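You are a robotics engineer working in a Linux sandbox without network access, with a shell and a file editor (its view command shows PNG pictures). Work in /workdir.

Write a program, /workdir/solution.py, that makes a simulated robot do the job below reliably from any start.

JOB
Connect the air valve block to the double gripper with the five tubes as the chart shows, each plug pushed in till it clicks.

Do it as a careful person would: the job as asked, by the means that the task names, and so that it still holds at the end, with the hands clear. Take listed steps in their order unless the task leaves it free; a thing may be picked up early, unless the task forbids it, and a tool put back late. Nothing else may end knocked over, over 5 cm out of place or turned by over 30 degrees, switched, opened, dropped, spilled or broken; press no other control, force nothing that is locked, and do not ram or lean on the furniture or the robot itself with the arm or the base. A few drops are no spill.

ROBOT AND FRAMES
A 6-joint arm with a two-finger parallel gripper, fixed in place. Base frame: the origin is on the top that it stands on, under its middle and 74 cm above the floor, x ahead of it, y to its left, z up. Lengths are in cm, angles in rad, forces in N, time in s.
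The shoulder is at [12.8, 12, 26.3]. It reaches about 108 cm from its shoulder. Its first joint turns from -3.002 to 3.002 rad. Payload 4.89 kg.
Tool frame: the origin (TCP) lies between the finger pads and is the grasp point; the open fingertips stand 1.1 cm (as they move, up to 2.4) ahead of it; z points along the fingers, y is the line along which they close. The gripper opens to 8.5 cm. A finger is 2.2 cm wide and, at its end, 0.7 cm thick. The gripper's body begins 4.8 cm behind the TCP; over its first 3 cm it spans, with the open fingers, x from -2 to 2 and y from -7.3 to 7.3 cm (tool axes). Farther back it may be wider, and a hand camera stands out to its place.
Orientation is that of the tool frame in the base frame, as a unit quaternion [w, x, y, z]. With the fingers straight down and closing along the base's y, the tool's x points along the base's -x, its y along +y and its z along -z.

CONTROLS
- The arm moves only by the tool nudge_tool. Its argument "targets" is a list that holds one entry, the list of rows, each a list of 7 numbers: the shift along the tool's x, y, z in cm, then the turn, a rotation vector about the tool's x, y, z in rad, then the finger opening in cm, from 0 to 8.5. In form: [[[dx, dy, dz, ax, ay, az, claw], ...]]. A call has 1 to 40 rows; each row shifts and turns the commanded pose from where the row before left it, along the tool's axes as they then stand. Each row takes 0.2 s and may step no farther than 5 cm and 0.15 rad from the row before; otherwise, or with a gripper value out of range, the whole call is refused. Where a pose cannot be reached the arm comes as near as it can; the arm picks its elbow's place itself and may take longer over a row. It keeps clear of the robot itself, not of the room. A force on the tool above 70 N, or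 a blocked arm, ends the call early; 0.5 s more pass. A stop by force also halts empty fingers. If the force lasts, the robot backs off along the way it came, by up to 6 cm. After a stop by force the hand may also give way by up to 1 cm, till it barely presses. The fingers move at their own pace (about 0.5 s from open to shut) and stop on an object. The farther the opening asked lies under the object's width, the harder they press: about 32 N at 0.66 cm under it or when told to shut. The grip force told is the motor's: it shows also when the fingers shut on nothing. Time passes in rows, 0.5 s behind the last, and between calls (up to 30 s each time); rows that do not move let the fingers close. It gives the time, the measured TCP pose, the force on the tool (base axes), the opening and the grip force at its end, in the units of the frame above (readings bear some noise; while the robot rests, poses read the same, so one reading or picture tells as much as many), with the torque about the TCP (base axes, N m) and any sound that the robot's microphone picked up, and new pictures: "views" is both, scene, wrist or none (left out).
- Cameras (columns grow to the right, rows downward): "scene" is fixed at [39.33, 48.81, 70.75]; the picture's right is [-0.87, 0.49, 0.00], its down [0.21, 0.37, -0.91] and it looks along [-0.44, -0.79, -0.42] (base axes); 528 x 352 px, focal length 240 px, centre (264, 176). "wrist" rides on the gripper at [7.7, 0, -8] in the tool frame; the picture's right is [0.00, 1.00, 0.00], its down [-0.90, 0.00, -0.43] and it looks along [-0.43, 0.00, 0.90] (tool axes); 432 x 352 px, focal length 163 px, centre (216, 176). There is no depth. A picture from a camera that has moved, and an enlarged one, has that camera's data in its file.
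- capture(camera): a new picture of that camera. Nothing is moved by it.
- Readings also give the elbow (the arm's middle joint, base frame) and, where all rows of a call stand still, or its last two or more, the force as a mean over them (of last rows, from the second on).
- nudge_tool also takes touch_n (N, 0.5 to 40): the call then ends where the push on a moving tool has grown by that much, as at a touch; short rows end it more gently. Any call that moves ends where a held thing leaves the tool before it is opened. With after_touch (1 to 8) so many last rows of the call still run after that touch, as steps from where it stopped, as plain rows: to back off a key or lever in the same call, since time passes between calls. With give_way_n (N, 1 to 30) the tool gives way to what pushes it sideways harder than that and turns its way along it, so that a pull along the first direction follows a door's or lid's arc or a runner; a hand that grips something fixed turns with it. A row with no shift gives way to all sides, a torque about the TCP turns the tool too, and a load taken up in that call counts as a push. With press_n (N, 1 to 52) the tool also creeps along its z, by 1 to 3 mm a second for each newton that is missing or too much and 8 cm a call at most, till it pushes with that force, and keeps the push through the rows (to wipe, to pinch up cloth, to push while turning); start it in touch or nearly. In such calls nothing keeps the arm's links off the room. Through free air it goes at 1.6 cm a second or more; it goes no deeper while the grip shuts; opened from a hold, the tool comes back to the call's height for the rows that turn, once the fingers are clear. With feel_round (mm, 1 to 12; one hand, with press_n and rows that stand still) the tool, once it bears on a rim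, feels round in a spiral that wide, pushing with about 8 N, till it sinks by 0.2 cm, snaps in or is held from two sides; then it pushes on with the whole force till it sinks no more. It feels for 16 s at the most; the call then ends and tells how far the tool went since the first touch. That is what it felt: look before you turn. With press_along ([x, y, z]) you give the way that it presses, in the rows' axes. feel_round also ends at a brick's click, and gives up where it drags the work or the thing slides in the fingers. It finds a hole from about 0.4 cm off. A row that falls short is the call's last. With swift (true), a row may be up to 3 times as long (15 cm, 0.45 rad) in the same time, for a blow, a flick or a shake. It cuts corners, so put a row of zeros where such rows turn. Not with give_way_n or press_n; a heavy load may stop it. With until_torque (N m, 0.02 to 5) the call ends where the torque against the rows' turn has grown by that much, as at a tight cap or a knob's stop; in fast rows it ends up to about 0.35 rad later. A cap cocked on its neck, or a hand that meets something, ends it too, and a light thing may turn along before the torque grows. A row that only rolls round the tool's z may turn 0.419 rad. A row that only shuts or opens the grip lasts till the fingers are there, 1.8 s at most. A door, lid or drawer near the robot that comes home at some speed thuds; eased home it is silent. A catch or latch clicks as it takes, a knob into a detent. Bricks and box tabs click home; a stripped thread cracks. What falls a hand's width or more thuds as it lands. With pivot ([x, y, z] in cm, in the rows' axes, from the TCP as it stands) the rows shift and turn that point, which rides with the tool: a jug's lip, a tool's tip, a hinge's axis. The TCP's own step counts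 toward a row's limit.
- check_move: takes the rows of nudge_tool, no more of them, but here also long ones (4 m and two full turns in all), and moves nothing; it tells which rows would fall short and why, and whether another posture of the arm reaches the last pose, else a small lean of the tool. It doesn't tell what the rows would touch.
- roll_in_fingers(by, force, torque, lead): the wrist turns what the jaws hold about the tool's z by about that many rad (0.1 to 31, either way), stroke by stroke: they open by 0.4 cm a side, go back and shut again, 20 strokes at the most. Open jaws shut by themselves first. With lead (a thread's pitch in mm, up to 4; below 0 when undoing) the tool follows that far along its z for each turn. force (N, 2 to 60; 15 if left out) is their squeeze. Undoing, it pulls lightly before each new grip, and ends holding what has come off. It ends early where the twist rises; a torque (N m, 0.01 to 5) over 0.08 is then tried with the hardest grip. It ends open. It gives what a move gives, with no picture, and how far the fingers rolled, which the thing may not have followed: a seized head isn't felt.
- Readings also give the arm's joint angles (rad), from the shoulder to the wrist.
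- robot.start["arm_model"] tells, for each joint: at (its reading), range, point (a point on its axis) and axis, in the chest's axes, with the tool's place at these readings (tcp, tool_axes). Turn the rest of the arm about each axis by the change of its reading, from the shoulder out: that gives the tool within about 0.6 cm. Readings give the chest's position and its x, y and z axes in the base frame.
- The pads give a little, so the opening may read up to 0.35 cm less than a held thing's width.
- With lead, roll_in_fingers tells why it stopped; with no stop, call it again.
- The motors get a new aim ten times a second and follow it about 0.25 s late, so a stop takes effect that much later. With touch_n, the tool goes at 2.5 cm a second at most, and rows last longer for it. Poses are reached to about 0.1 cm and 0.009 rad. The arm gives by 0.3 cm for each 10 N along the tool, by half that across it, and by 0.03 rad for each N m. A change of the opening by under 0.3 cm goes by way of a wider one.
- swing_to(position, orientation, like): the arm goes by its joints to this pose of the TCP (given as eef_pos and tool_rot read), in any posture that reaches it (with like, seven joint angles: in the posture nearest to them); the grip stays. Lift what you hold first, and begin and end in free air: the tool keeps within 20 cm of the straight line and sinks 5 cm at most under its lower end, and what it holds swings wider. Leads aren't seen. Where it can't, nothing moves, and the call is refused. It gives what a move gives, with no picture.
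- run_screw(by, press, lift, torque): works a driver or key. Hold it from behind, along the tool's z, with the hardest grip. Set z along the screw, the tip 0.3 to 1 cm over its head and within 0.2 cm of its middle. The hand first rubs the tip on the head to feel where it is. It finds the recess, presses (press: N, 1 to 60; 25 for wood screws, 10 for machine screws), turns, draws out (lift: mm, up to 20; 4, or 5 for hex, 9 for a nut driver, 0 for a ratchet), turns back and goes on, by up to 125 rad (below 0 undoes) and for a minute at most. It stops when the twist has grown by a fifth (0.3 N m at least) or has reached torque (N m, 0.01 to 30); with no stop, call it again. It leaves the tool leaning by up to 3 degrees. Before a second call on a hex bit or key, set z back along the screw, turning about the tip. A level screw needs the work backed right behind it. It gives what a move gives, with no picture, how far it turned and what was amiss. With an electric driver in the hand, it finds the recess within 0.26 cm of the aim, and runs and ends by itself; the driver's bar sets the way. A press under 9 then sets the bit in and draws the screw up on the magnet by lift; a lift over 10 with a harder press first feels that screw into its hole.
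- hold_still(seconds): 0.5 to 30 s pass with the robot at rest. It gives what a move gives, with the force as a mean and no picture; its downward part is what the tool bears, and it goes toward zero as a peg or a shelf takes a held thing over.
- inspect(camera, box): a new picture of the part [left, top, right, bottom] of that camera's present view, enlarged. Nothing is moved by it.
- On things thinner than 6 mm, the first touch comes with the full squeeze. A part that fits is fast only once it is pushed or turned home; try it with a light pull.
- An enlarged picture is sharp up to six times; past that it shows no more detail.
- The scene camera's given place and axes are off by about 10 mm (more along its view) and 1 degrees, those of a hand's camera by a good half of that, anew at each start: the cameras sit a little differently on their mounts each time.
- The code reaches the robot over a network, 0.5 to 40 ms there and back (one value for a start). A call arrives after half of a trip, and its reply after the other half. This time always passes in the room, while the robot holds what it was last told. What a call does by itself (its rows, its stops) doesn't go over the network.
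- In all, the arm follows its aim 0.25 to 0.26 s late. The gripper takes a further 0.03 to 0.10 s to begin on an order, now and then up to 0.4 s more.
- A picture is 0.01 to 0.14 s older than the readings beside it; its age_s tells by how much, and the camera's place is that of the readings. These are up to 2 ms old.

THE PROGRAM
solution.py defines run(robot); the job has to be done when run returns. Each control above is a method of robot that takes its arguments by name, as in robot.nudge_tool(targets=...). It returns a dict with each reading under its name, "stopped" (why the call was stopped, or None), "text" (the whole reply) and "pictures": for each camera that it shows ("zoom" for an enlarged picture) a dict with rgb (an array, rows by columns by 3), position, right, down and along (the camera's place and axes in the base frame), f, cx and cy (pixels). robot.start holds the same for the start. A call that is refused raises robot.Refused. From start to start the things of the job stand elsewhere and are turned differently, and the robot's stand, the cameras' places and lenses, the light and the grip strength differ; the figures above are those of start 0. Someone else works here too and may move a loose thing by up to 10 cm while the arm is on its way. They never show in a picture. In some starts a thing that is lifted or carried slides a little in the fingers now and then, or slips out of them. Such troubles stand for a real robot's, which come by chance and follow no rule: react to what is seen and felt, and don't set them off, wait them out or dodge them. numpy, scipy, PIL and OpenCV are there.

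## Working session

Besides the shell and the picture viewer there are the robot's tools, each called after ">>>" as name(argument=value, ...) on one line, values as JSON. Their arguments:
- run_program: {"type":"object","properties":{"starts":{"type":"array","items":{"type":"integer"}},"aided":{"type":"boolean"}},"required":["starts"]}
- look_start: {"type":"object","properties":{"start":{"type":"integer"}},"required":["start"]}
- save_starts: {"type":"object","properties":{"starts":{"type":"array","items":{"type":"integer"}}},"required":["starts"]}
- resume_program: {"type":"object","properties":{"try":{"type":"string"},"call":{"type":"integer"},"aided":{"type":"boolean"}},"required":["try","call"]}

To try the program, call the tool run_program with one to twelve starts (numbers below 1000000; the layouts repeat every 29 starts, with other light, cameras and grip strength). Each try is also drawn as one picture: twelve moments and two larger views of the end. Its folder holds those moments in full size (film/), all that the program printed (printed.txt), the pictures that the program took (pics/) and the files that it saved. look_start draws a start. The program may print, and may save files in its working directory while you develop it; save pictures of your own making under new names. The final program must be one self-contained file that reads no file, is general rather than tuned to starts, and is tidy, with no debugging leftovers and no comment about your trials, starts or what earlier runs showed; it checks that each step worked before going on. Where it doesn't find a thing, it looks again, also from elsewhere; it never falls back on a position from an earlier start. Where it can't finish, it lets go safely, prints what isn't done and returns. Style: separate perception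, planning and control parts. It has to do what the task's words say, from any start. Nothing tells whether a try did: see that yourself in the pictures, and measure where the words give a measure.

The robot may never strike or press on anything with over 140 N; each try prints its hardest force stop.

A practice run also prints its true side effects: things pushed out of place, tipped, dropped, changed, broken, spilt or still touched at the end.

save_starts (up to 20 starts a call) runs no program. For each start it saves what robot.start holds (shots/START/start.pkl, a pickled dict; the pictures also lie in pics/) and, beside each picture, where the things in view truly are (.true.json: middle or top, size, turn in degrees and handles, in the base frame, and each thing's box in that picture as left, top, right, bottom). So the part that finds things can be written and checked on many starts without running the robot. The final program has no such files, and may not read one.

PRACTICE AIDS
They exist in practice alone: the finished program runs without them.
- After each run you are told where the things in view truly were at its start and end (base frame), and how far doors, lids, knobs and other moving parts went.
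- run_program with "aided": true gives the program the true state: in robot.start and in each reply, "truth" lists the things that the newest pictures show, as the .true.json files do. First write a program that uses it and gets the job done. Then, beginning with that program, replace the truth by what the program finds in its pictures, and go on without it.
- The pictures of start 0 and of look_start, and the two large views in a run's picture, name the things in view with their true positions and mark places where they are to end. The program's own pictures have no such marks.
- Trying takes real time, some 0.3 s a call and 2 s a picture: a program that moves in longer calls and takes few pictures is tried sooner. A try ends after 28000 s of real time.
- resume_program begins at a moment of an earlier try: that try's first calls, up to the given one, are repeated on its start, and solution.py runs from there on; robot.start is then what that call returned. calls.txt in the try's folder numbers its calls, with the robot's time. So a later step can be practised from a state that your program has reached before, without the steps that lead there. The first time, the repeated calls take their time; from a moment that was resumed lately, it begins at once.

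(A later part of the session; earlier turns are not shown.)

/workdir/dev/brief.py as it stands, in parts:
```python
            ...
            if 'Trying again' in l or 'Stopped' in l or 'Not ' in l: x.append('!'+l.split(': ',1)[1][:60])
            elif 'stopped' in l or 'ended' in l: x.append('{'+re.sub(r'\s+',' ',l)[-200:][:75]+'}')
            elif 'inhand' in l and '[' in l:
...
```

View /workdir/dev/o.png

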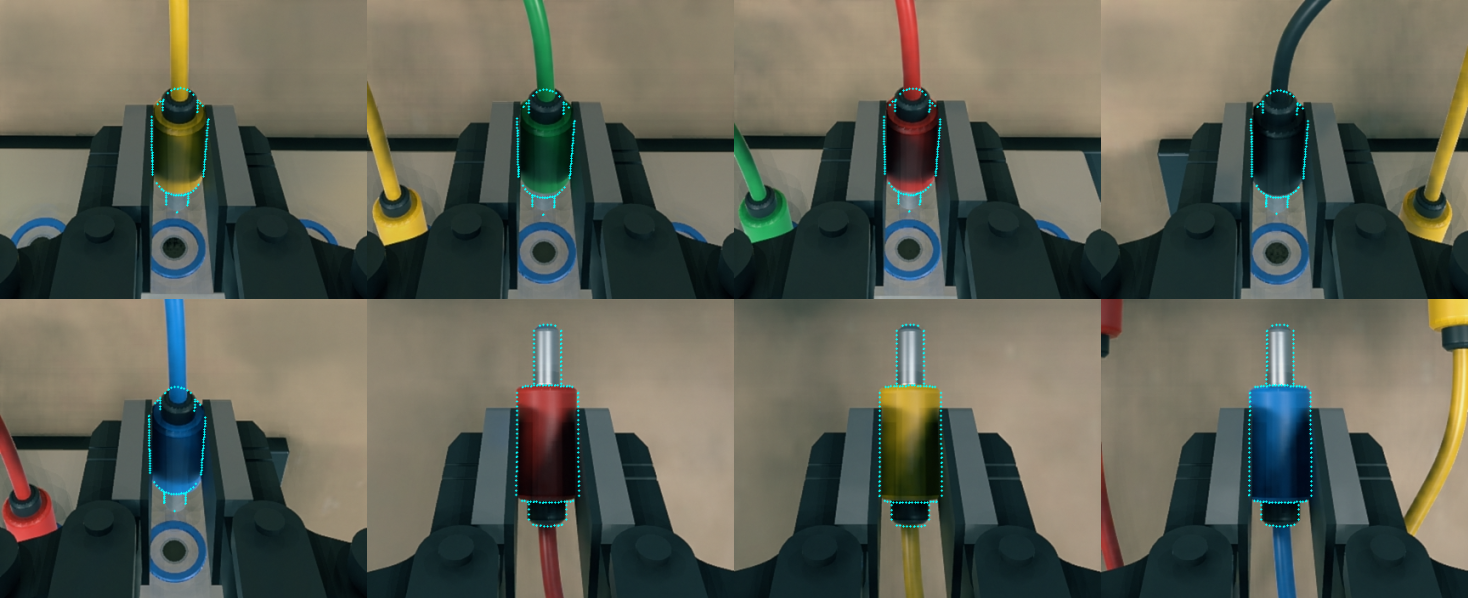

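>>> run_program(starts=[0,30,32,5,35,37,12,13,43,16,46,48], aided=true)

```text
start 0: the program ran to its end; ended at 950 s after 497 calls; force stops 0; side effects: none; picture: runs/021_start0/film.png
truly, at the start (base frame, cm): blue air tube middle [49.3, -44.3, 0.3]; blue tube plug middle [49.6, -13.6, 0.7], turned 179.0 degrees; red air tube middle [44.1, -39.7, 0.3]; red tube plug middle [43.1, -9.0, 0.7], turned -178.0 degrees; green air tube middle [34.9, -49.5, 0.3]; green tube plug middle [39.8, -19.5, 0.7], turned 174.0 degrees; yellow air tube middle [35.8, -37.9, 0.3]; yellow tube plug middle [35.3, -7.5, 0.7], turned 0.0 degrees; black air tube middle [32.1, -46.4, 0.4]; black tube plug middle [33.5, -15.8, 0.7], turned 1.0 degrees
truly, at the end (base frame, cm): blue air tube middle [42.9, -47.4, 2.0]; blue tube plug middle [30.2, -67.4, 4.8], turned 102.0 degrees; red air tube middle [43.3, -45.4, 2.0]; red tube plug middle [30.3, -63.2, 4.8], turned -173.0 degrees; green air tube middle [42.5, -40.3, 2.0]; green tube plug middle [30.2, -59.0, 4.8], turned 87.0 degrees; green tube plug middle [30.3, -20.6, 4.8], turned 89.0 degrees; yellow air tube middle [40.2, -40.5, 1.7]; yellow tube plug middle [30.2, -54.8, 4.8], turned -92.0 degrees; black air tube middle [43.3, -39.0, 2.0]; black tube plug middle [30.2, -50.6, 4.8], turned -91.0 degrees
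END seated 10 steps 16 calls 497 pics 91 clock 950.4 real 1047

start 30: the program ran to its end; ended at 1341 s after 657 calls; force stops 2, the hardest at 100 N; side effects: none; picture: runs/021_start30/film.png
truly, at the start (base frame, cm): blue air tube middle [42.0, -52.3, 0.4]; blue tube plug middle [42.4, -83.0, 0.7], turned 178.0 degrees; blue tube plug middle [36.9, -22.4, 0.7], turned 25.0 degrees; red air tube middle [40.8, -44.6, 0.3]; red tube plug middle [39.3, -75.1, 0.7], turned 174.0 degrees; red tube plug middle [43.8, -14.1, 0.7], turned 2.0 degrees; green air tube middle [33.4, -43.3, 0.3]; green tube plug middle [27.7, -72.8, 0.7], turned 0.0 degrees; green tube plug middle [39.3, -13.7, 0.7], turned 175.0 degrees; yellow air tube middle [32.4, -37.1, 0.3]; yellow tube plug middle [28.9, -67.3, 0.7], turned 162.0 degrees; yellow tube plug middle [34.8, -6.6, 0.7], turned -2.0 degrees; black air tube middle [35.0, -50.7, 0.4]; black tube plug middle [30.9, -80.6, 0.7], turned -6.0 degrees; black tube plug middle [35.1, -21.0, 0.7], turned -170.0 degrees
truly, at the end (base frame, cm): green air tube middle [37.4, -43.0, 1.8]; green tube plug middle [25.3, -25.6, 4.8], turned -87.0 degrees; yellow air tube middle [38.9, -44.2, 1.9]; yellow tube plug middle [25.4, -34.0, 4.8], turned 87.0 degrees; black air tube middle [37.4, -40.3, 1.1]; black tube plug middle [34.7, -12.6, 0.7], turned 1.0 degrees
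END seated 7 steps 30 calls 657 pics 138 clock 1341.3 real 1378

start 32: the program ran to its end; ended at 885 s after 451 calls; force stops 0; side effects: none; picture: runs/021_start32/film.png
truly, at the start (base frame, cm): blue air tube middle [43.3, -40.4, 0.3]; blue tube plug middle [44.0, -71.2, 0.7], turned 1.0 degrees; blue tube plug middle [42.7, -9.7, 0.7], turned -179.0 degrees; red air tube middle [40.5, -33.3, 0.3]; red tube plug middle [40.9, -64.0, 0.7], turned 1.0 degrees; red tube plug middle [40.1, -2.6, 0.7], turned -180.0 degrees; green air tube middle [35.6, -43.9, 0.3]; green tube plug middle [34.1, -74.6, 0.7], turned -1.0 degrees; green tube plug middle [37.2, -13.2, 0.7], turned -3.0 degrees; yellow air tube middle [29.7, -21.6, 0.3]; yellow tube plug middle [32.2, -52.3, 0.7], turned 5.0 degrees; yellow tube plug middle [26.8, 9.0, 0.7], turned -175.0 degrees; black air tube middle [25.6, -36.7, 0.3]; black tube plug middle [26.8, -67.4, 0.7], turned 4.0 degrees; black tube plug middle [24.4, -5.9, 0.7], turned 2.0 degrees
truly, at the end (base frame, cm): blue air tube middle [38.9, -44.7, 1.9]; blue tube plug middle [25.3, -62.4, 4.8], turned 88.0 degrees; red air tube middle [38.0, -40.5, 2.1]; red tube plug middle [25.3, -58.2, 4.8], turned -102.0 degrees; green air tube middle [37.7, -35.6, 2.0]; green tube plug middle [25.3, -54.0, 4.8], turned 99.0 degrees; green tube plug middle [25.4, -15.6, 4.8], turned 81.0 degrees; yellow air tube middle [38.1, -32.4, 1.9]; yellow tube plug middle [25.3, -49.8, 4.8], turned -92.0 degrees; yellow tube plug middle [25.3, -24.0, 4.8], turned 85.0 degrees; black air tube middle [38.6, -32.7, 2.0]; black tube plug middle [25.3, -45.6, 4.8], turned -92.0 degrees; black tube plug middle [25.3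, -19.8, 4.8], turned 85.0 degrees
END seated 10 steps 14 calls 451 pics 83 clock 884.6 real 929

start 5: the program ran to its end; ended at 1100 s after 572 calls; force stops 0; side effects: none; picture: runs/021_start5/film.png
truly, at the start (base frame, cm): blue air tube middle [44.0, -50.7, 0.3]; blue tube plug middle [43.7, -81.4, 0.7], turned -1.0 degrees; blue tube plug middle [44.3, -19.9, 0.7], turned 179.0 degrees; red air tube middle [39.7, -40.3, 0.3]; red tube plug middle [40.2, -71.1, 0.7], turned 1.0 degrees; red tube plug middle [39.1, -9.6, 0.7], turned -179.0 degrees; green air tube middle [26.5, -38.1, 0.3]; green tube plug middle [27.2, -68.8, 0.7], turned 3.0 degrees; green tube plug middle [25.9, -7.3, 0.7], turned 1.0 degrees; yellow air tube middle [35.7, -27.8, 0.3]; yellow tube plug middle [32.7, -58.4, 0.7], turned -5.0 degrees; yellow tube plug middle [38.4, 2.8, 0.7], turned 175.0 degrees; black air tube middle [30.2, -46.7, 0.3]; black tube plug middle [33.2, -77.3, 0.7], turned 7.0 degrees; black tube plug middle [27.2, -16.1, 0.7], turned 6.0 degrees; air line chart middle [-6.9, -61.8, 13.3], turned 78.0 degrees
truly, at the end (base frame, cm): blue air tube middle [38.3, -48.6, 1.9]; blue tube plug middle [25.3, -67.4, 4.8], turned 105.0 degrees; blue tube plug middle [25.4, -33.2, 4.8], turned 79.0 degrees; red air tube middle [39.7, -47.4, 1.9]; red tube plug middle [25.4, -63.2, 4.8], turned 93.0 degrees; red tube plug middle [25.3, -37.4, 4.8], turned -87.0 degrees; green air tube middle [37.2, -41.1, 2.0]; green tube plug middle [25.3, -59.0, 4.8], turned 86.0 degrees; green tube plug middle [25.3, -20.6, 4.8], turned -92.0 degrees; yellow air tube middle [37.9, -43.1, 1.9]; yellow tube plug middle [25.3, -54.8, 4.9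], turned 84.0 degrees; yellow tube plug middle [25.3, -29.0, 4.8], turned 84.0 degrees; black air tube middle [36.5, -38.2, 2.0]; black tube plug middle [25.3, -50.6, 4.8], turned 103.0 degrees; black tube plug middle [25.3, -24.8, 4.8], turned 90.0 degrees
END seated 10 steps 20 calls 572 pics 108 clock 1100.5 real 1139

start 35: the program ran to its end; ended at 492 s after 232 calls; force stops 0; side effects: none; picture: runs/021_start35/film.png
truly, at the start (base frame, cm): blue air tube middle [38.7, -58.4, 0.3]; blue tube plug middle [38.0, -89.2, 0.7], turned -1.0 degrees; blue tube plug middle [39.5, -27.7, 0.7], turned 178.0 degrees; red air tube middle [44.6, -46.4, 0.3]; red tube plug middle [45.3, -77.1, 0.7], turned 3.0 degrees; red tube plug middle [43.7, -15.6, 0.7], turned -180.0 degrees; green air tube middle [30.6, -59.8, 0.3]; green tube plug middle [31.6, -90.5, 0.7], turned 177.0 degrees; green tube plug middle [31.9, -29.2, 0.7], turned -9.0 degrees; yellow air tube middle [43.6, -43.0, 0.5]; yellow tube plug middle [40.2, -72.6, 0.7], turned -178.0 degrees; yellow tube plug middle [48.3, -13.8, 0.7], turned 12.0 degrees; black air tube middle [32.8, -52.3, 0.3]; black tube plug middle [29.4, -82.7, 0.7], turned -6.0 degrees; black tube plug middle [34.8, -21.8, 0.7], turned 176.0 degrees; air line chart middle [9.8, -76.7, 13.3], turned 89.0 degrees
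truly, at the end (base frame, cm): blue air tube middle [40.7, -49.9, 0.4]; blue tube plug middle [38.5, -80.2, 0.7], turned -172.0 degrees; blue tube plug middle [47.6, -20.0, 0.7], turned -14.0 degrees; red air tube middle [43.1, -46.4, 1.0]; red tube plug middle [43.8, -16.4, 0.7], turned 2.0 degrees; green air tube middle [40.8, -52.9, 0.4]; green tube plug middle [41.7, -83.6, 0.7], turned -5.0 degrees; green tube plug middle [38.0, -22.3, 0.7], turned -179.0 degrees; yellow air tube middle [43.6, -41.9, 1.0]; yellow tube plug middle [30.4, -59.8, 4.8], turned 120.0 degrees; yellow tube plug middle [49.6, -12.8, 0.7], turned -6.0 degrees; black air tube middle [40.1, -42.4, 1.2]; black tube plug middle [30.3, -55.6, 4.8], turned -92.0 degrees; black tube plug middle [39.8, -13.5, 0.7], turned 4.0 degrees
END seated 3 steps 8 calls 232 pics 51 clock 491.8 real 590

start 37: the program ran to its end; ended at 1239 s after 651 calls; force stops 0; side effects: none; picture: runs/021_start37/film.png
truly, at the start (base frame, cm): blue air tube middle [48.1, -51.0, 0.3]; blue tube plug middle [47.7, -81.8, 0.7], turned -1.0 degrees; blue tube plug middle [48.5, -20.3, 0.7], turned 179.0 degrees; red air tube middle [45.9, -31.4, 0.3]; red tube plug middle [45.1, -62.1, 0.7], turned -1.0 degrees; red tube plug middle [46.7, -0.7, 0.7], turned 178.0 degrees; green air tube middle [42.3, -44.1, 0.3]; green tube plug middle [41.9, -74.8, 0.7], turned 1.0 degrees; green tube plug middle [42.7, -13.3, 0.7], turned -1.0 degrees; yellow air tube middle [35.2, -35.0, 0.5]; yellow tube plug middle [35.2, -4.3, 0.7], turned -3.0 degrees; black air tube middle [31.1, -52.5, 0.3]; black tube plug middle [30.0, -83.2, 0.7], turned -3.0 degrees; air line chart middle [6.6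, -65.4, 13.3], turned 100.0 degrees
truly, at the end (base frame, cm): blue air tube middle [44.0, -50.0, 1.9]; blue tube plug middle [30.4, -67.4, 4.8], turned 97.0 degrees; red air tube middle [42.4, -44.6, 2.3]; red tube plug middle [30.3, -63.2, 4.8], turned 136.0 degrees; green air tube middle [43.1, -39.6, 1.9]; green tube plug middle [30.3, -59.0, 4.8], turned 96.0 degrees; yellow air tube middle [36.7, -42.4, 1.8]; yellow tube plug middle [30.3, -54.8, 4.8], turned 115.0 degrees; black air tube middle [38.8, -39.7, 2.2]; black tube plug middle [30.4, -50.6, 4.8], turned 89.0 degrees; air line chart middle [6.6, -65.4, 13.3], turned 100.0 degrees
END seated 10 steps 24 calls 651 pics 122 clock 1239.0 real 1160

start 12: the program ran to its end; ended at 792 s after 449 calls; force stops 0; side effects: al blue a on the floor; al blue b on the floor; picture: runs/021_start12/film.png
truly, at the start (base frame, cm): blue air tube middle [44.2, -38.3, 0.3]; blue tube plug middle [43.8, -69.1, 0.7], turned -1.0 degrees; blue tube plug middle [44.6, -7.6, 0.7], turned 0.0 degrees; red air tube middle [41.6, -27.3, 0.3]; red tube plug middle [39.0, -58.0, 0.7], turned -4.0 degrees; red tube plug middle [43.7, 3.3, 0.7], turned 175.0 degrees; green air tube middle [36.2, -41.7, 0.3]; green tube plug middle [35.6, -12.2, 0.7], turned -164.0 degrees; yellow air tube middle [35.9, -27.8, 0.4]; yellow tube plug middle [33.9, -55.6, 0.7], turned -154.0 degrees; yellow tube plug middle [38.6, 0.6, 0.7], turned 19.0 degrees; black air tube middle [28.6, -38.2, 0.3]; black tube plug middle [27.6, -7.4, 0.7], turned 2.0 degrees
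truly, at the end (base frame, cm): red air tube middle [36.4, -38.8, 2.2]; red tube plug middle [25.3, -32.4, 4.8], turned 95.0 degrees; green air tube middle [37.9, -36.1, 1.7]; green tube plug middle [25.4, -15.6, 4.8], turned 87.0 degrees; yellow air tube middle [40.2, -36.3, 1.9]; yellow tube plug middle [25.3, -24.0, 4.8], turned 91.0 degrees; black air tube middle [29.7, -33.9, 1.7]; black tube plug middle [25.3, -19.8, 4.8], turned 90.0 degrees
END seated 8 steps 30 calls 449 pics 122 clock 791.5 real 797

start 13: the program ran to its end; ended at 1131 s after 553 calls; force stops 0; side effects: none; picture: runs/021_start13/film.png
truly, at the start (base frame, cm): blue air tube middle [57.2, -20.8, 0.4]; blue tube plug middle [81.4, -39.5, 0.7], turned 52.0 degrees; blue tube plug middle [33.7, -2.0, 0.7], turned -152.0 degrees; red air tube middle [47.4, -9.8, 0.3]; red tube plug middle [65.8, -34.4, 0.7], turned -144.0 degrees; red tube plug middle [29.2, 15.0, 0.7], turned 34.0 degrees; green air tube middle [56.6, -12.2, 0.3]; green tube plug middle [78.6, -33.7, 0.7], turned 46.0 degrees; green tube plug middle [36.3, 10.7, 0.7], turned -148.0 degrees; yellow air tube middle [35.8, -5.6, 0.3]; yellow tube plug middle [58.1, -26.7, 0.7], turned 46.0 degrees; yellow tube plug middle [13.5, 15.6, 0.7], turned -134.0 degrees; black air tube middle [48.7, -3.8, 0.4]; black tube plug middle [65.6, -28.8, 0.7], turned 40.0 degrees; black tube plug middle [30.8, 20.4, 0.7], turned -132.0 degrees
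truly, at the end (base frame, cm): blue air tube middle [56.8, -10.6, 1.7]; blue tube plug middle [62.0, -33.3, 4.8], turned 137.0 degrees; blue tube plug middle [37.9, -9.1, 4.8], turned 133.0 degrees; red air tube middle [54.9, -9.3, 2.1]; red tube plug middle [59.1, -30.3, 4.8], turned 139.0 degrees; red tube plug middle [40.8, -12.1, 4.8], turned 127.0 degrees; green air tube middle [52.4, -6.2, 1.9]; green tube plug middle [56.1, -27.3, 4.8], turned 137.0 degrees; green tube plug middle [28.9, -0.2, 4.8], turned 130.0 degrees; yellow air tube middle [49.2, -3.2, 1.8]; yellow tube plug middle [53.2, -24.3, 4.8], turned -47.0 degrees; yellow tube plug middle [34.9, -6.2, 4.8], turned 125.0 degrees; black air tube middle [53.1, -5.0, 1.9]; black tube plug middle [50.2, -21.4, 4.8], turned 146.0 degrees; black tube plug middle [31.9, -3.2, 4.8], turned 134.0 degrees
END seated 10 steps 19 calls 553 pics 103 clock 1131.2 real 1133

start 43: the program ran to its end; ended at 1346 s after 695 calls; force stops 0; side effects: none; picture: runs/021_start43/film.png
truly, at the start (base frame, cm): blue air tube middle [43.5, -45.5, 0.3]; blue tube plug middle [47.3, -15.0, 0.7], turned 173.0 degrees; red air tube middle [47.9, -25.7, 0.3]; red tube plug middle [45.1, -56.2, 0.7], turned 4.0 degrees; red tube plug middle [49.0, 5.1, 0.7], turned 176.0 degrees; green air tube middle [45.0, -39.3, 0.4]; green tube plug middle [40.7, -8.8, 0.7], turned -173.0 degrees; yellow air tube middle [34.8, -28.6, 0.3]; yellow tube plug middle [37.3, -59.2, 0.7], turned 5.0 degrees; yellow tube plug middle [32.0, 2.0, 0.7], turned -175.0 degrees; black air tube middle [31.1, -42.2, 0.3]; black tube plug middle [32.4, -11.4, 0.7], turned -2.0 degrees
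truly, at the end (base frame, cm): blue air tube middle [49.4, -63.8, -9.0]; blue tube plug middle [30.4, -57.4, 4.8], turned 87.0 degrees; red air tube middle [41.9, -45.3, 2.6]; red tube plug middle [30.6, -53.2, 4.8], turned 92.0 degrees; green air tube middle [43.2, -29.3, 1.9]; green tube plug middle [30.4, -10.6, 4.8], turned 86.0 degrees; yellow air tube middle [44.0, -29.8, 1.7]; yellow tube plug middle [30.3, -19.0, 4.8], turned 79.0 degrees; black air tube middle [42.1, -33.4, 1.9]; black tube plug middle [30.4, -14.8, 4.8], turned 89.0 degrees; air line chart middle [0.2, -53.0, 13.3], turned 78.0 degrees
END seated 9 steps 30 calls 695 pics 131 clock 1346.0 real 1450

start 16: the program ran to its end; ended at 1210 s after 618 calls; force stops 0; side effects: none; picture: runs/021_start16/film.png
truly, at the start (base frame, cm): blue air tube middle [32.1, -57.3, 0.4]; blue tube plug middle [35.7, -87.8, 0.7], turned -175.0 degrees; blue tube plug middle [30.4, -26.8, 0.7], turned -3.0 degrees; red air tube middle [45.1, -40.8, 0.3]; red tube plug middle [44.0, -71.5, 0.7], turned -1.0 degrees; red tube plug middle [46.2, -10.0, 0.7], turned 177.0 degrees; green air tube middle [40.2, -48.9, 0.3]; green tube plug middle [38.8, -79.6, 0.7], turned 175.0 degrees; green tube plug middle [41.6, -18.2, 0.7], turned -3.0 degrees; yellow air tube middle [38.0, -33.6, 0.3]; yellow tube plug middle [37.2, -64.4, 0.7], turned 178.0 degrees; yellow tube plug middle [38.9, -2.9, 0.7], turned -2.0 degrees; black air tube middle [35.4, -42.9, 0.3]; black tube plug middle [38.2, -73.3, 0.7], turned 13.0 degrees; black tube plug middle [33.6, -12.3, 0.7], turned -177.0 degrees
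truly, at the end (base frame, cm): blue air tube middle [42.5, -52.3, 2.0]; blue tube plug middle [30.3, -67.4, 4.8], turned -92.0 degrees; blue tube plug middle [30.3, -33.2, 4.8], turned 111.0 degrees; red air tube middle [44.2, -47.3, 1.9]; red tube plug middle [30.3, -63.2, 4.8], turned 106.0 degrees; red tube plug middle [30.3, -37.4, 4.8], turned 83.0 degrees; green air tube middle [42.9, -40.7, 1.7]; green tube plug middle [30.4, -59.0, 4.8], turned 97.0 degrees; green tube plug middle [30.4, -20.6, 4.8], turned 83.0 degrees; yellow air tube middle [44.8, -42.0, 1.9]; yellow tube plug middle [30.3, -54.8, 4.8], turned -93.0 degrees; yellow tube plug middle [30.3, -29.0, 4.8], turned -88.0 degrees; black air tube middle [44.5, -35.7, 2.0]; black tube plug middle [30.3, -50.6, 4.8], turned -91.0 degrees; black tube plug middle [30.3, -24.8, 4.8], turned -88.0 degrees
END seated 10 steps 24 calls 618 pics 119 clock 1209.9 real 1193

start 46: the program ran to its end; ended at 1038 s after 551 calls; force stops 0; side effects: none; picture: runs/021_start46/film.png
truly, at the start (base frame, cm): blue air tube middle [48.6, -35.3, 0.3]; blue tube plug middle [48.4, -66.0, 0.7], turned 0.0 degrees; blue tube plug middle [48.7, -4.5, 0.7], turned 179.0 degrees; red air tube middle [44.8, -39.1, 0.3]; red tube plug middle [45.3, -69.8, 0.7], turned 0.0 degrees; red tube plug middle [44.3, -8.3, 0.7], turned 1.0 degrees; green air tube middle [34.0, -53.4, 0.3]; green tube plug middle [31.2, -83.9, 0.7], turned -3.0 degrees; green tube plug middle [33.5, -22.8, 0.7], turned -176.0 degrees; yellow air tube middle [36.9, -34.7, 0.5]; yellow tube plug middle [30.2, -63.1, 0.7], turned 5.0 degrees; yellow tube plug middle [39.6, -7.4, 0.7], turned -150.0 degrees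; black air tube middle [39.1, -47.5, 0.3]; black tube plug middle [42.4, -78.0, 0.7], turned 6.0 degrees; black tube plug middle [35.4, -17.0, 0.7], turned -175.0 degrees
truly, at the end (base frame, cm): blue air tube middle [42.7, -47.4, 2.1]; blue tube plug middle [30.2, -67.4, 4.8], turned -95.0 degrees; blue tube plug middle [30.3, -33.2, 4.8], turned 86.0 degrees; red air tube middle [43.6, -46.1, 2.0]; red tube plug middle [30.3, -63.2, 4.8], turned 115.0 degrees; red tube plug middle [30.3, -37.4, 4.8], turned 83.0 degrees; green air tube middle [40.0, -41.2, 1.8]; green tube plug middle [30.2, -59.0, 4.8], turned -92.0 degrees; yellow air tube middle [44.2, -40.2, 2.0]; yellow tube plug middle [30.2, -54.8, 4.8], turned 90.0 degrees; yellow tube plug middle [30.2, -29.0, 4.8], turned 90.0 degrees; black air tube middle [37.9, -40.1, 1.6]; black tube plug middle [30.3, -50.6, 4.8], turned 4.0 degrees; black tube plug middle [30.3, -24.8, 4.8], turned 89.0 degrees
END seated 10 steps 18 calls 551 pics 97 clock 1037.6 real 1075

start 48: the program ran to its end; ended at 914 s after 458 calls; force stops 0; side effects: none; picture: runs/021_start48/film.png
truly, at the start (base frame, cm): blue air tube middle [46.1, -43.1, 0.4]; blue tube plug middle [46.0, -73.6, 0.7], turned 179.0 degrees; blue tube plug middle [45.7, -13.1, 0.7], turned -17.0 degrees; red air tube middle [46.8, -32.8, 0.3]; red tube plug middle [44.4, -63.2, 0.7], turned 4.0 degrees; red tube plug middle [49.3, -2.4, 0.7], turned 175.0 degrees; green air tube middle [40.2, -43.8, 0.3]; green tube plug middle [39.4, -74.4, 0.7], turned 2.0 degrees; green tube plug middle [40.6, -13.1, 0.7], turned 178.0 degrees; yellow air tube middle [36.2, -30.3, 0.3]; yellow tube plug middle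 [30.4, -60.3, 0.7], turned -17.0 degrees; yellow tube plug middle [36.9, 0.3, 0.7], turned -177.0 degrees; black air tube middle [35.3, -45.5, 0.3]; black tube plug middle [35.0, -76.3, 0.7], turned 1.0 degrees; black tube plug middle [35.7, -14.8, 0.7], turned -1.0 degrees; air line chart middle [5.2, -64.1, 13.3], turned 90.0 degrees
truly, at the end (base frame, cm): blue air tube middle [42.7, -41.5, 2.4]; blue tube plug middle [30.4, -62.4, 4.8], turned 90.0 degrees; blue tube plug middle [30.3, -28.2, 4.8], turned 93.0 degrees; red air tube middle [44.0, -41.1, 2.1]; red tube plug middle [30.3, -58.2, 4.8], turned -100.0 degrees; red tube plug middle [30.3, -32.4, 4.8], turned 84.0 degrees; green air tube middle [43.0, -34.6, 1.8]; green tube plug middle [30.4, -54.0, 4.8], turned 98.0 degrees; green tube plug middle [30.3, -15.6, 4.8], turned 88.0 degrees; yellow air tube middle [41.9, -34.7, 1.6]; yellow tube plug middle [30.4, -49.8, 4.8], turned -93.0 degrees; yellow tube plug middle [30.4, -24.0, 4.8], turned 88.0 degrees; black air tube middle [42.7, -33.5, 2.1]; black tube plug middle [30.4, -45.6, 4.8], turned -91.0 degrees; black tube plug middle [30.3, -19.8, 4.8], turned 91.0 degrees; air line chart middle [5.2, -64.1, 13.3], turned 90.0 degrees
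END seated 10 steps 16 calls 458 pics 90 clock 913.8 real 957
```

```bash
cd /workdir && sed -i 's/\[-200:\]\[:75\]/[-200:].replace("the force on the tool changed by as much as was asked","touch").split("; the comm")[0].replace("stopped in ","")[:60]/; s/l.split(.: .,1)\[1\]\[:60\]/l.split(": ",1)[1].replace("the fingers have ","").replace(" on the way down","")[:50]/' dev/brief.py; python3 dev/brief.py 021_start30 021_start35 | cut -c1-210; python3 dev/brief.py 021_start12 | head -12 | cut -c1-200; python3 dev/brief.py 021_start43 | cut -c1-200; grep -h inhand runs/021_*/trace.txt | awk '{gsub(/[\[\]]/," ");if(($2)^2>.03||($3)^2>.03||($4)^2>.03)print}'; grep -h inhand runs/021_*/trace.txt | wc -l
```

```text
##### 021_start30
1 [36] yellow0 @[ 4.46 -17.73] -1.92 move G(-1 0.20 -0.3 0.26 2.0) to[10, -26]
2 [57] yellow1 @[ 9.52 33.39] 1.57 move | unseen ['green0'] to[11, 39]
3 [77] yellow0 @[ 9.62 -20.1 ] -1.57 connect | unseen ['green0']
4 [107] green1 @[14.67 34.78] 1.40 move | unseen ['green0'] G(-1 0.00 0.0 0.55 2.0) to[17, 43]
5 [128] green0 @[ 3.22 -14.62] -1.92 move G(-1 0.20 -0.2 0.33 2.0) to[10, -26]
6 [148] red0 @[ 14.67 -25.66] -1.57 connect
7 [179] green1 @[15.76 32.94] 1.40 move to[17, 43]
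8 [197] green0 @[ 11. -16.19] -1.75 move G(-1 0.00 -0.2 0.33 2.0) to[13, -27] { [208] row 16: touch}
9 [216] green0 @[ 12.59 -27.24] -1.57 connect
10 [250] yellow1 @[11.4 40.08] 1.75 connect G(1 0.62 -0.1 0.40 2.6)
11 [284] blue1 @[12.1 26.5] 1.75 drag at[18, 1] to[9, -14]
12 [305] black1 @[10.71 27.1 ] 1.75 move to[11, 30]
13 [325] black1 @[10.9 30.61] 2.09 move to[9, 28]
14 [346] red1 @[19.03 33.59] 1.40 connect
15 [377] black0 @[ 6.94 -27.69] -1.75 connect G(-1 0.25 0.0 0.55 2.0)
16 [413] blue1 @[18.34 12.99] 1.40 drag at[18, 9] to[18, 23] to[18, 23] { [420] row 6: the force on the tool passed its limit at 100 } !a move was cut short: stopped in row 6: the force  { [422] row 11: touch}
17 [430] blue0 @[ 20.37 -41.86] -1.05 connect | unseen ['blue1'] !the blue plug does not lie free.
18 [438] green1 @[12.39 32.65] 1.57 connect | unseen ['blue1'] G(1 0.62 -0.1 0.40 2.0)
19 [467] black1 @[ 8.97 34.28] 1.57 move | unseen ['blue1'] to[11, 33]
20 [484] black1 @[10.36 33.78] 1.57 move | unseen ['blue1'] to[12, 33]
21 [502] black1 @[11.95 33.93] 1.40 move | unseen ['blue1'] to[10, 34]
22 [520] blue0 @[ 20.62 -42.01] -0.87 connect | unseen ['blue1'] !the blue plug does not lie free.
23 [528] black1 @[ 9.56 34.68] 1.57 move | unseen ['blue1'] to[12, 36]
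24 [546] black1 @[11.2 36.12] 1.57 move | unseen ['blue1'] to[13, 37]
25 [566] blue1 @[18.14 15.74] 1.22 drag at[12, -13] to[7, -20] !met something.
26 [575] blue1 @[18.29 15.74] 1.40 drag at[12, -15] to[7, -22] !met something.
27 [584] blue1 @[18.14 15.74] 1.22 drag at[17, 11] to[18, 22] to[18, 22] { [591] row 5: the force on the tool passed its limit at 89 N} !a move was cut short: stopped in row 5: the force  { [593] row 11: touch}
28 [601] black1 @[10.01 37.65] 1.57 move to[12, 37]
29 [620] black1 @[11.85 37.65] 1.57 move to[11, 36]
30 [642] black1 @[10.51 36.56] 1.57 move to[11, 34]
##### 021_start35
1 [32] green1 @[ 2.27 19.31] 1.40 move G(1 0.20 -0.5 0.07 2.0) { [39] row 6: touch} to[9, 29]
2 [54] blue1 @[10.01 20.8 ] 1.57 move G(-1 0.00 -0.3 0.26 2.0) to[18, 28]
3 [75] black1 @[ 5.45 26.99] 1.57 move to[10, 37]
4 [94] green0 @[ 1.98 -28.68] -1.57 move to[12, -34]
5 [117] black1 @[10.4 31.9] 1.57 move | unseen ['red0'] to[10, 34]
6 [138] yellow0 @[ 10.51 -23.68] -1.57 connect
7 [169] black0 @[ 5.1 -24.52] -1.92 connect
8 [199] red0 @[ 15.76 -27.79] -1.57 connect !a move was cut short: out of reach.
##### 021_start12
1 [32] yellow0 @[ 9.02 -16.34] -1.05 move G(-1 0.00 -0.2 0.33 2.0) to[14, -27]
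2 [51] red0 @[ 14.47 -18.42] -1.57 connect
3 [83] green1 @[11.1 26.25] 1.92 connect
4 [112] yellow0 @[ 13.38 -26.89] -2.09 connect
5 [143] blue1 @[19.87 30.81] 1.57 move G(1 -0.25 -0.1 0.42 1.7) to[17, 40] { [154] row 16: touch} THUD
6 [162] black0 @[ 4.96 -29.52] -1.57 connect | unseen ['blue0', 'blue1']
7 [196] green0 @[ 10.01 -30.56] -1.57 connect | unseen ['blue0', 'blue1']
8 [231] yellow1 @[14.27 32.69] 1.57 connect | unseen ['blue0', 'blue1']
9 [267] black1 @[ 5.06 33.09] 1.57 connect | unseen ['blue0', 'blue1']
10 [301] red1 @[18.74 34.08] 1.57 connect | unseen ['blue0', 'blue1']
11 [335] blue0 drag | unseen ['blue0', 'blue1'] !the blue tube is not seen.
##### 021_start43
1 [32] yellow1 @[ 2.58 35.62] 1.75 move G(1 0.50 -0.1 0.42 2.6) to[10, 35]
2 [52] black1 @[ 2.93 22.14] 1.57 move G(1 0.20 -0.4 0.16 2.0) to[16, 29] { [66] row 16: touch}
3 [74] green1 @[11.3 24.81] 1.75 move G(-1 0.25 0.0 0.55 1.7) to[15, 35]
4 [95] black0 @[ 1.24 -26.5 ] -1.75 move G(-1 -0.20 -0.5 0.07 1.7) to[7, -31] { [109] row 16: touch}
5 [117] black1 @[15.27 29.03] 1.75 move !the black plug does not lie free.
6 [125] red1 @[19.43 38.69] 1.57 move to[16, 43]
7 [145] blue1 @[17.65 18.47] 1.40 move G(1 0.00 -0.3 0.26 2.0) to[18, 28] { [158] row 16: touch}
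8 [166] red0 @[ 15.57 -15.94] -1.75 move G(1 -0.20 -0.4 0.16 2.0) to[16, -29]
9 [186] green0 @[ 16.96 -22.28] -1.40 connect G(-1 0.25 0.0 0.55 2.0)
10 [221] yellow0 @[ 7.73 -22.73] -1.57 connect
11 [255] blue1 @[18.44 28.53] 1.57 drag at[18, 24] to[20, 38] to[20, 38] { [260] row 6: touch}
12 [275] black0 @[ 7.98 -30.76] -1.92 connect
13 [304] blue0 @[ 15.17 -15.22] -1.75 drag at[16, -12] to[14, -20] to[14, -20] { [315] row 12: touch}
14 [323] red1 @[20.03 31.46] 1.40 connect G(1 0.62 -0.1 0.40 2.6)
15 [358] blue0 @[ 13.49 -24.07] -1.75 connect { [375] row 10: touch} {(-0.18 0N) [376] row 3: it sank and bears again, or is held } feel
16 [391] black1 @[18.59 11.5 ] 1.40 move | unseen ['blue1'] G(-1 0.00 0.0 0.55 1.7) { [399] row 6: touch} to[18, 27]
17 [414] black1 @[18. 27.14] 1.57 connect | unseen ['blue1']
18 [446] red0 @[ 16.46 -31.6 ] -1.75 connect | unseen ['blue1']
19 [475] yellow1 @[10.61 34.53] 1.75 connect | unseen ['blue1']
20 [507] green1 @[16.36 33.64] 1.92 connect | unseen ['blue1']
21 [541] blue1 drag | unseen ['blue1'] at[8, -22] to[6, -38] !met something.
22 [554] blue1 drag | unseen ['blue1'] at[10, -22] to[6, -37] !met something.
23 [567] blue1 drag | unseen ['blue1'] !the blue tube is not seen.
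24 [573] blue1 drag | unseen ['blue1'] at[11, -22] to[7, -37] { [577] row 6: touch} { [581] row 1: the held thing left the tool} { [583] row 3: touch} !a move was cut short: stopped in row 3: the forc
25 [593] blue1 drag | unseen ['blue1'] at[12, -23] to[7, -36] { [605] row 2: touch} !a move was cut short: stopped in row 2: the force  { [607] row 11: the held thing left the tool}
26 [615] blue1 drag | unseen ['blue1'] at[12, -22] to[7, -36] { [621] row 3: touch} !a move was cut short: stopped in row 3: the force 
27 [631] blue1 drag | unseen ['blue1'] at[14, -22] to[6, -32] { [642] row 5: touch} !a move was cut short: stopped in row 5: the force 
28 [652] blue1 drag | unseen ['blue1'] at[15, -22] to[6, -31] !met something.
29 [665] blue1 drag | unseen ['blue1'] at[20, -22] to[15, -38]
30 [682] blue1 drag | unseen ['blue1'] at[14, -28] to[6, -42] { [691] row 3: touch} !a move was cut short: stopped in row 3: the force 
   inhand  -0.2   0.01 -0.    90 w 1.33  -0.5   0.07 -0.06 
   inhand   0.22 -0.01  0.02  94 w 1.32  -0.16 -0.15 -0.27 
   inhand  0.01 0.02 0.21  86 w 1.36  -0.11  0.17 -0.42 
107
```

```bash
cd /workdir; ls; wc -l src/*.py; cat dev/mk.sh; cat src/a_head.py
```

```text
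__pycache__
data
dev
pics
runs
shots
solution.py
src
src_015
start0
  132 src/a_head.py
  177 src/b1_view.py
  195 src/b2_survey.py
   76 src/b3_read.py
   82 src/c_kin.py
  112 src/d_cell.py
  303 src/e_plan.py
  117 src/f_arm.py
  310 src/g_job.py
 1504 total
#!/bin/sh
cd /workdir; cat src/*.py > dev/lib.py; cat dev/lib.py $1 > solution.py; python3 -m py_compile solution.py
"""Connects the valve block to the double gripper with five tubes, as the chart shows.

Lengths are in cm, angles in rad, forces in N.  A pose of the hand is the vector
(x, y, z, yaw, lean, roll); with all three angles at zero the fingers point straight down.
"""
import contextlib
import itertools
from dataclasses import dataclass, field

import cv2
import numpy as np
from scipy import ndimage
from scipy.optimize import least_squares, linear_sum_assignment
from scipy.spatial.transform import Rotation

COLOURS = ("red", "green", "blue", "yellow", "black")
UP = np.array([0.0, 0.0, 1.0])

# The parts.  Places on a plug are measured from the middle of its body, towards the stem.
BODY_RADIUS, BODY_HALF = 0.67, 1.2
STEM_RADIUS, STEM_TIP = 0.3, 2.6
COLLAR_RADIUS, COLLAR_END = 0.4, -1.7
TUBE_RADIUS, TUBE_LENGTH = 0.2, 58.0
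STIFF_LENGTH = 9.0      # so short a piece of tube carries its plug along as if it were rigid
PORT_PITCH, PORT_HEIGHT, RING_RADIUS = 4.2, 4.75, 0.93
BLOCK_HALF, BLOCK_DEPTH, BLOCK_HEIGHT = 10.7, 6.2, 8.2

# What stands on the blocks, as boxes in a block's frame.
VALVES = [((-BLOCK_DEPTH, -10, 0), (-2.35, 10, 14.5))]
DOUBLE_GRIPPER = [((-BLOCK_DEPTH, -6.5, 0), (-2.35, 6.5, 19)), ((-5.2, -8, 16), (-3.2, -4.6, 21.8)), ((-5.2, 4.6, 16), (-3.2, 8, 21.8))]

# The hand.
FINGER_HALF, FINGER_THICK = 1.1, 0.75
WIDE_OPEN, PINCH_OPENING = 8.5, 2.0
ARM_STIFFNESS = 40.0    # N for each cm that the commanded pose lies beyond a contact


class Failure(Exception):
    """A step did not work."""


# ----------------------------------------------------------------------------- geometry

def unit(vector):
    return np.asarray(vector, float) / np.linalg.norm(vector)


def heading(angle):
    return np.stack([np.cos(angle), np.sin(angle), np.zeros_like(angle, float)], -1)


def bearing(vector):
    return np.arctan2(np.asarray(vector)[..., 1], np.asarray(vector)[..., 0])


def wrap(angle):
    return (angle + np.pi) % (2 * np.pi) - np.pi


def tool_axes(pose):
    """The tool's axes, as columns, for one pose or an array of poses."""
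    pose = np.asarray(pose, float)
    angles = np.stack([pose[..., 3], pose[..., 5], pose[..., 4] + np.pi], -1)
    return Rotation.from_euler("ZXY", angles).as_matrix()


def pose_of(position, axes):
    yaw, roll, lean = Rotation.from_matrix(axes).as_euler("ZXY")
    return np.array([*position, yaw, wrap(lean - np.pi), roll])


def pose_placing(point_in_tool, place, yaw, lean=0.0, roll=0.0):
    """The pose, or array of poses, with these angles that brings a point of the tool to a place."""
    pose = np.stack(np.broadcast_arrays(0.0, 0.0, 0.0, yaw, lean, roll), -1)
    pose[..., :3] = place - np.einsum("...ij,...j->...i", tool_axes(pose), point_in_tool)
    return pose


def shifted(pose, offset):
    return np.concatenate([pose[..., :3] + offset, pose[..., 3:]], -1)


def combinations(*choices):
    """Flat arrays that together run through all combinations of these choices."""
    return [values.ravel() for values in np.meshgrid(*choices)]


def interpolate(start, end, step, turn):
    """Poses from just after start up to end, in even steps of at most this size."""
    change = end - start
    count = max(np.linalg.norm(change[:3]) / step, np.abs(change[3:]).sum() / turn)
    count = max(1, int(np.ceil(count)))
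    return start + np.outer(np.arange(1, count + 1) / count, change)


def tip_reach(opening):
    """How far the fingertips stand ahead of the TCP at this opening."""
    return 2.42 - 0.025 * max(opening - 1.2, 0.0) ** 2


@dataclass
class Frame:
    """A level frame: 'out' points away from the ports, 'along' to the right when facing them."""
    origin: np.ndarray
    angle: float

    @property
    def out(self):
        return heading(self.angle)

    @property
    def along(self):
        return heading(self.angle + np.pi / 2)

    @property
    def axes(self):
        return np.column_stack([self.out, self.along, UP])

    def point(self, out, along, height):
        return self.origin + np.stack(np.broadcast_arrays(out, along, height), -1) @ self.axes.T

    def local(self, points):
        return (points - self.origin) @ self.axes


@dataclass
class Block(Frame):
    """A block with five ports; the origin lies on the table under the middle port."""
    port_height: float = PORT_HEIGHT

    def ports(self):
        return self.point(0.0, PORT_PITCH * np.arange(-2, 3), self.port_height)
```

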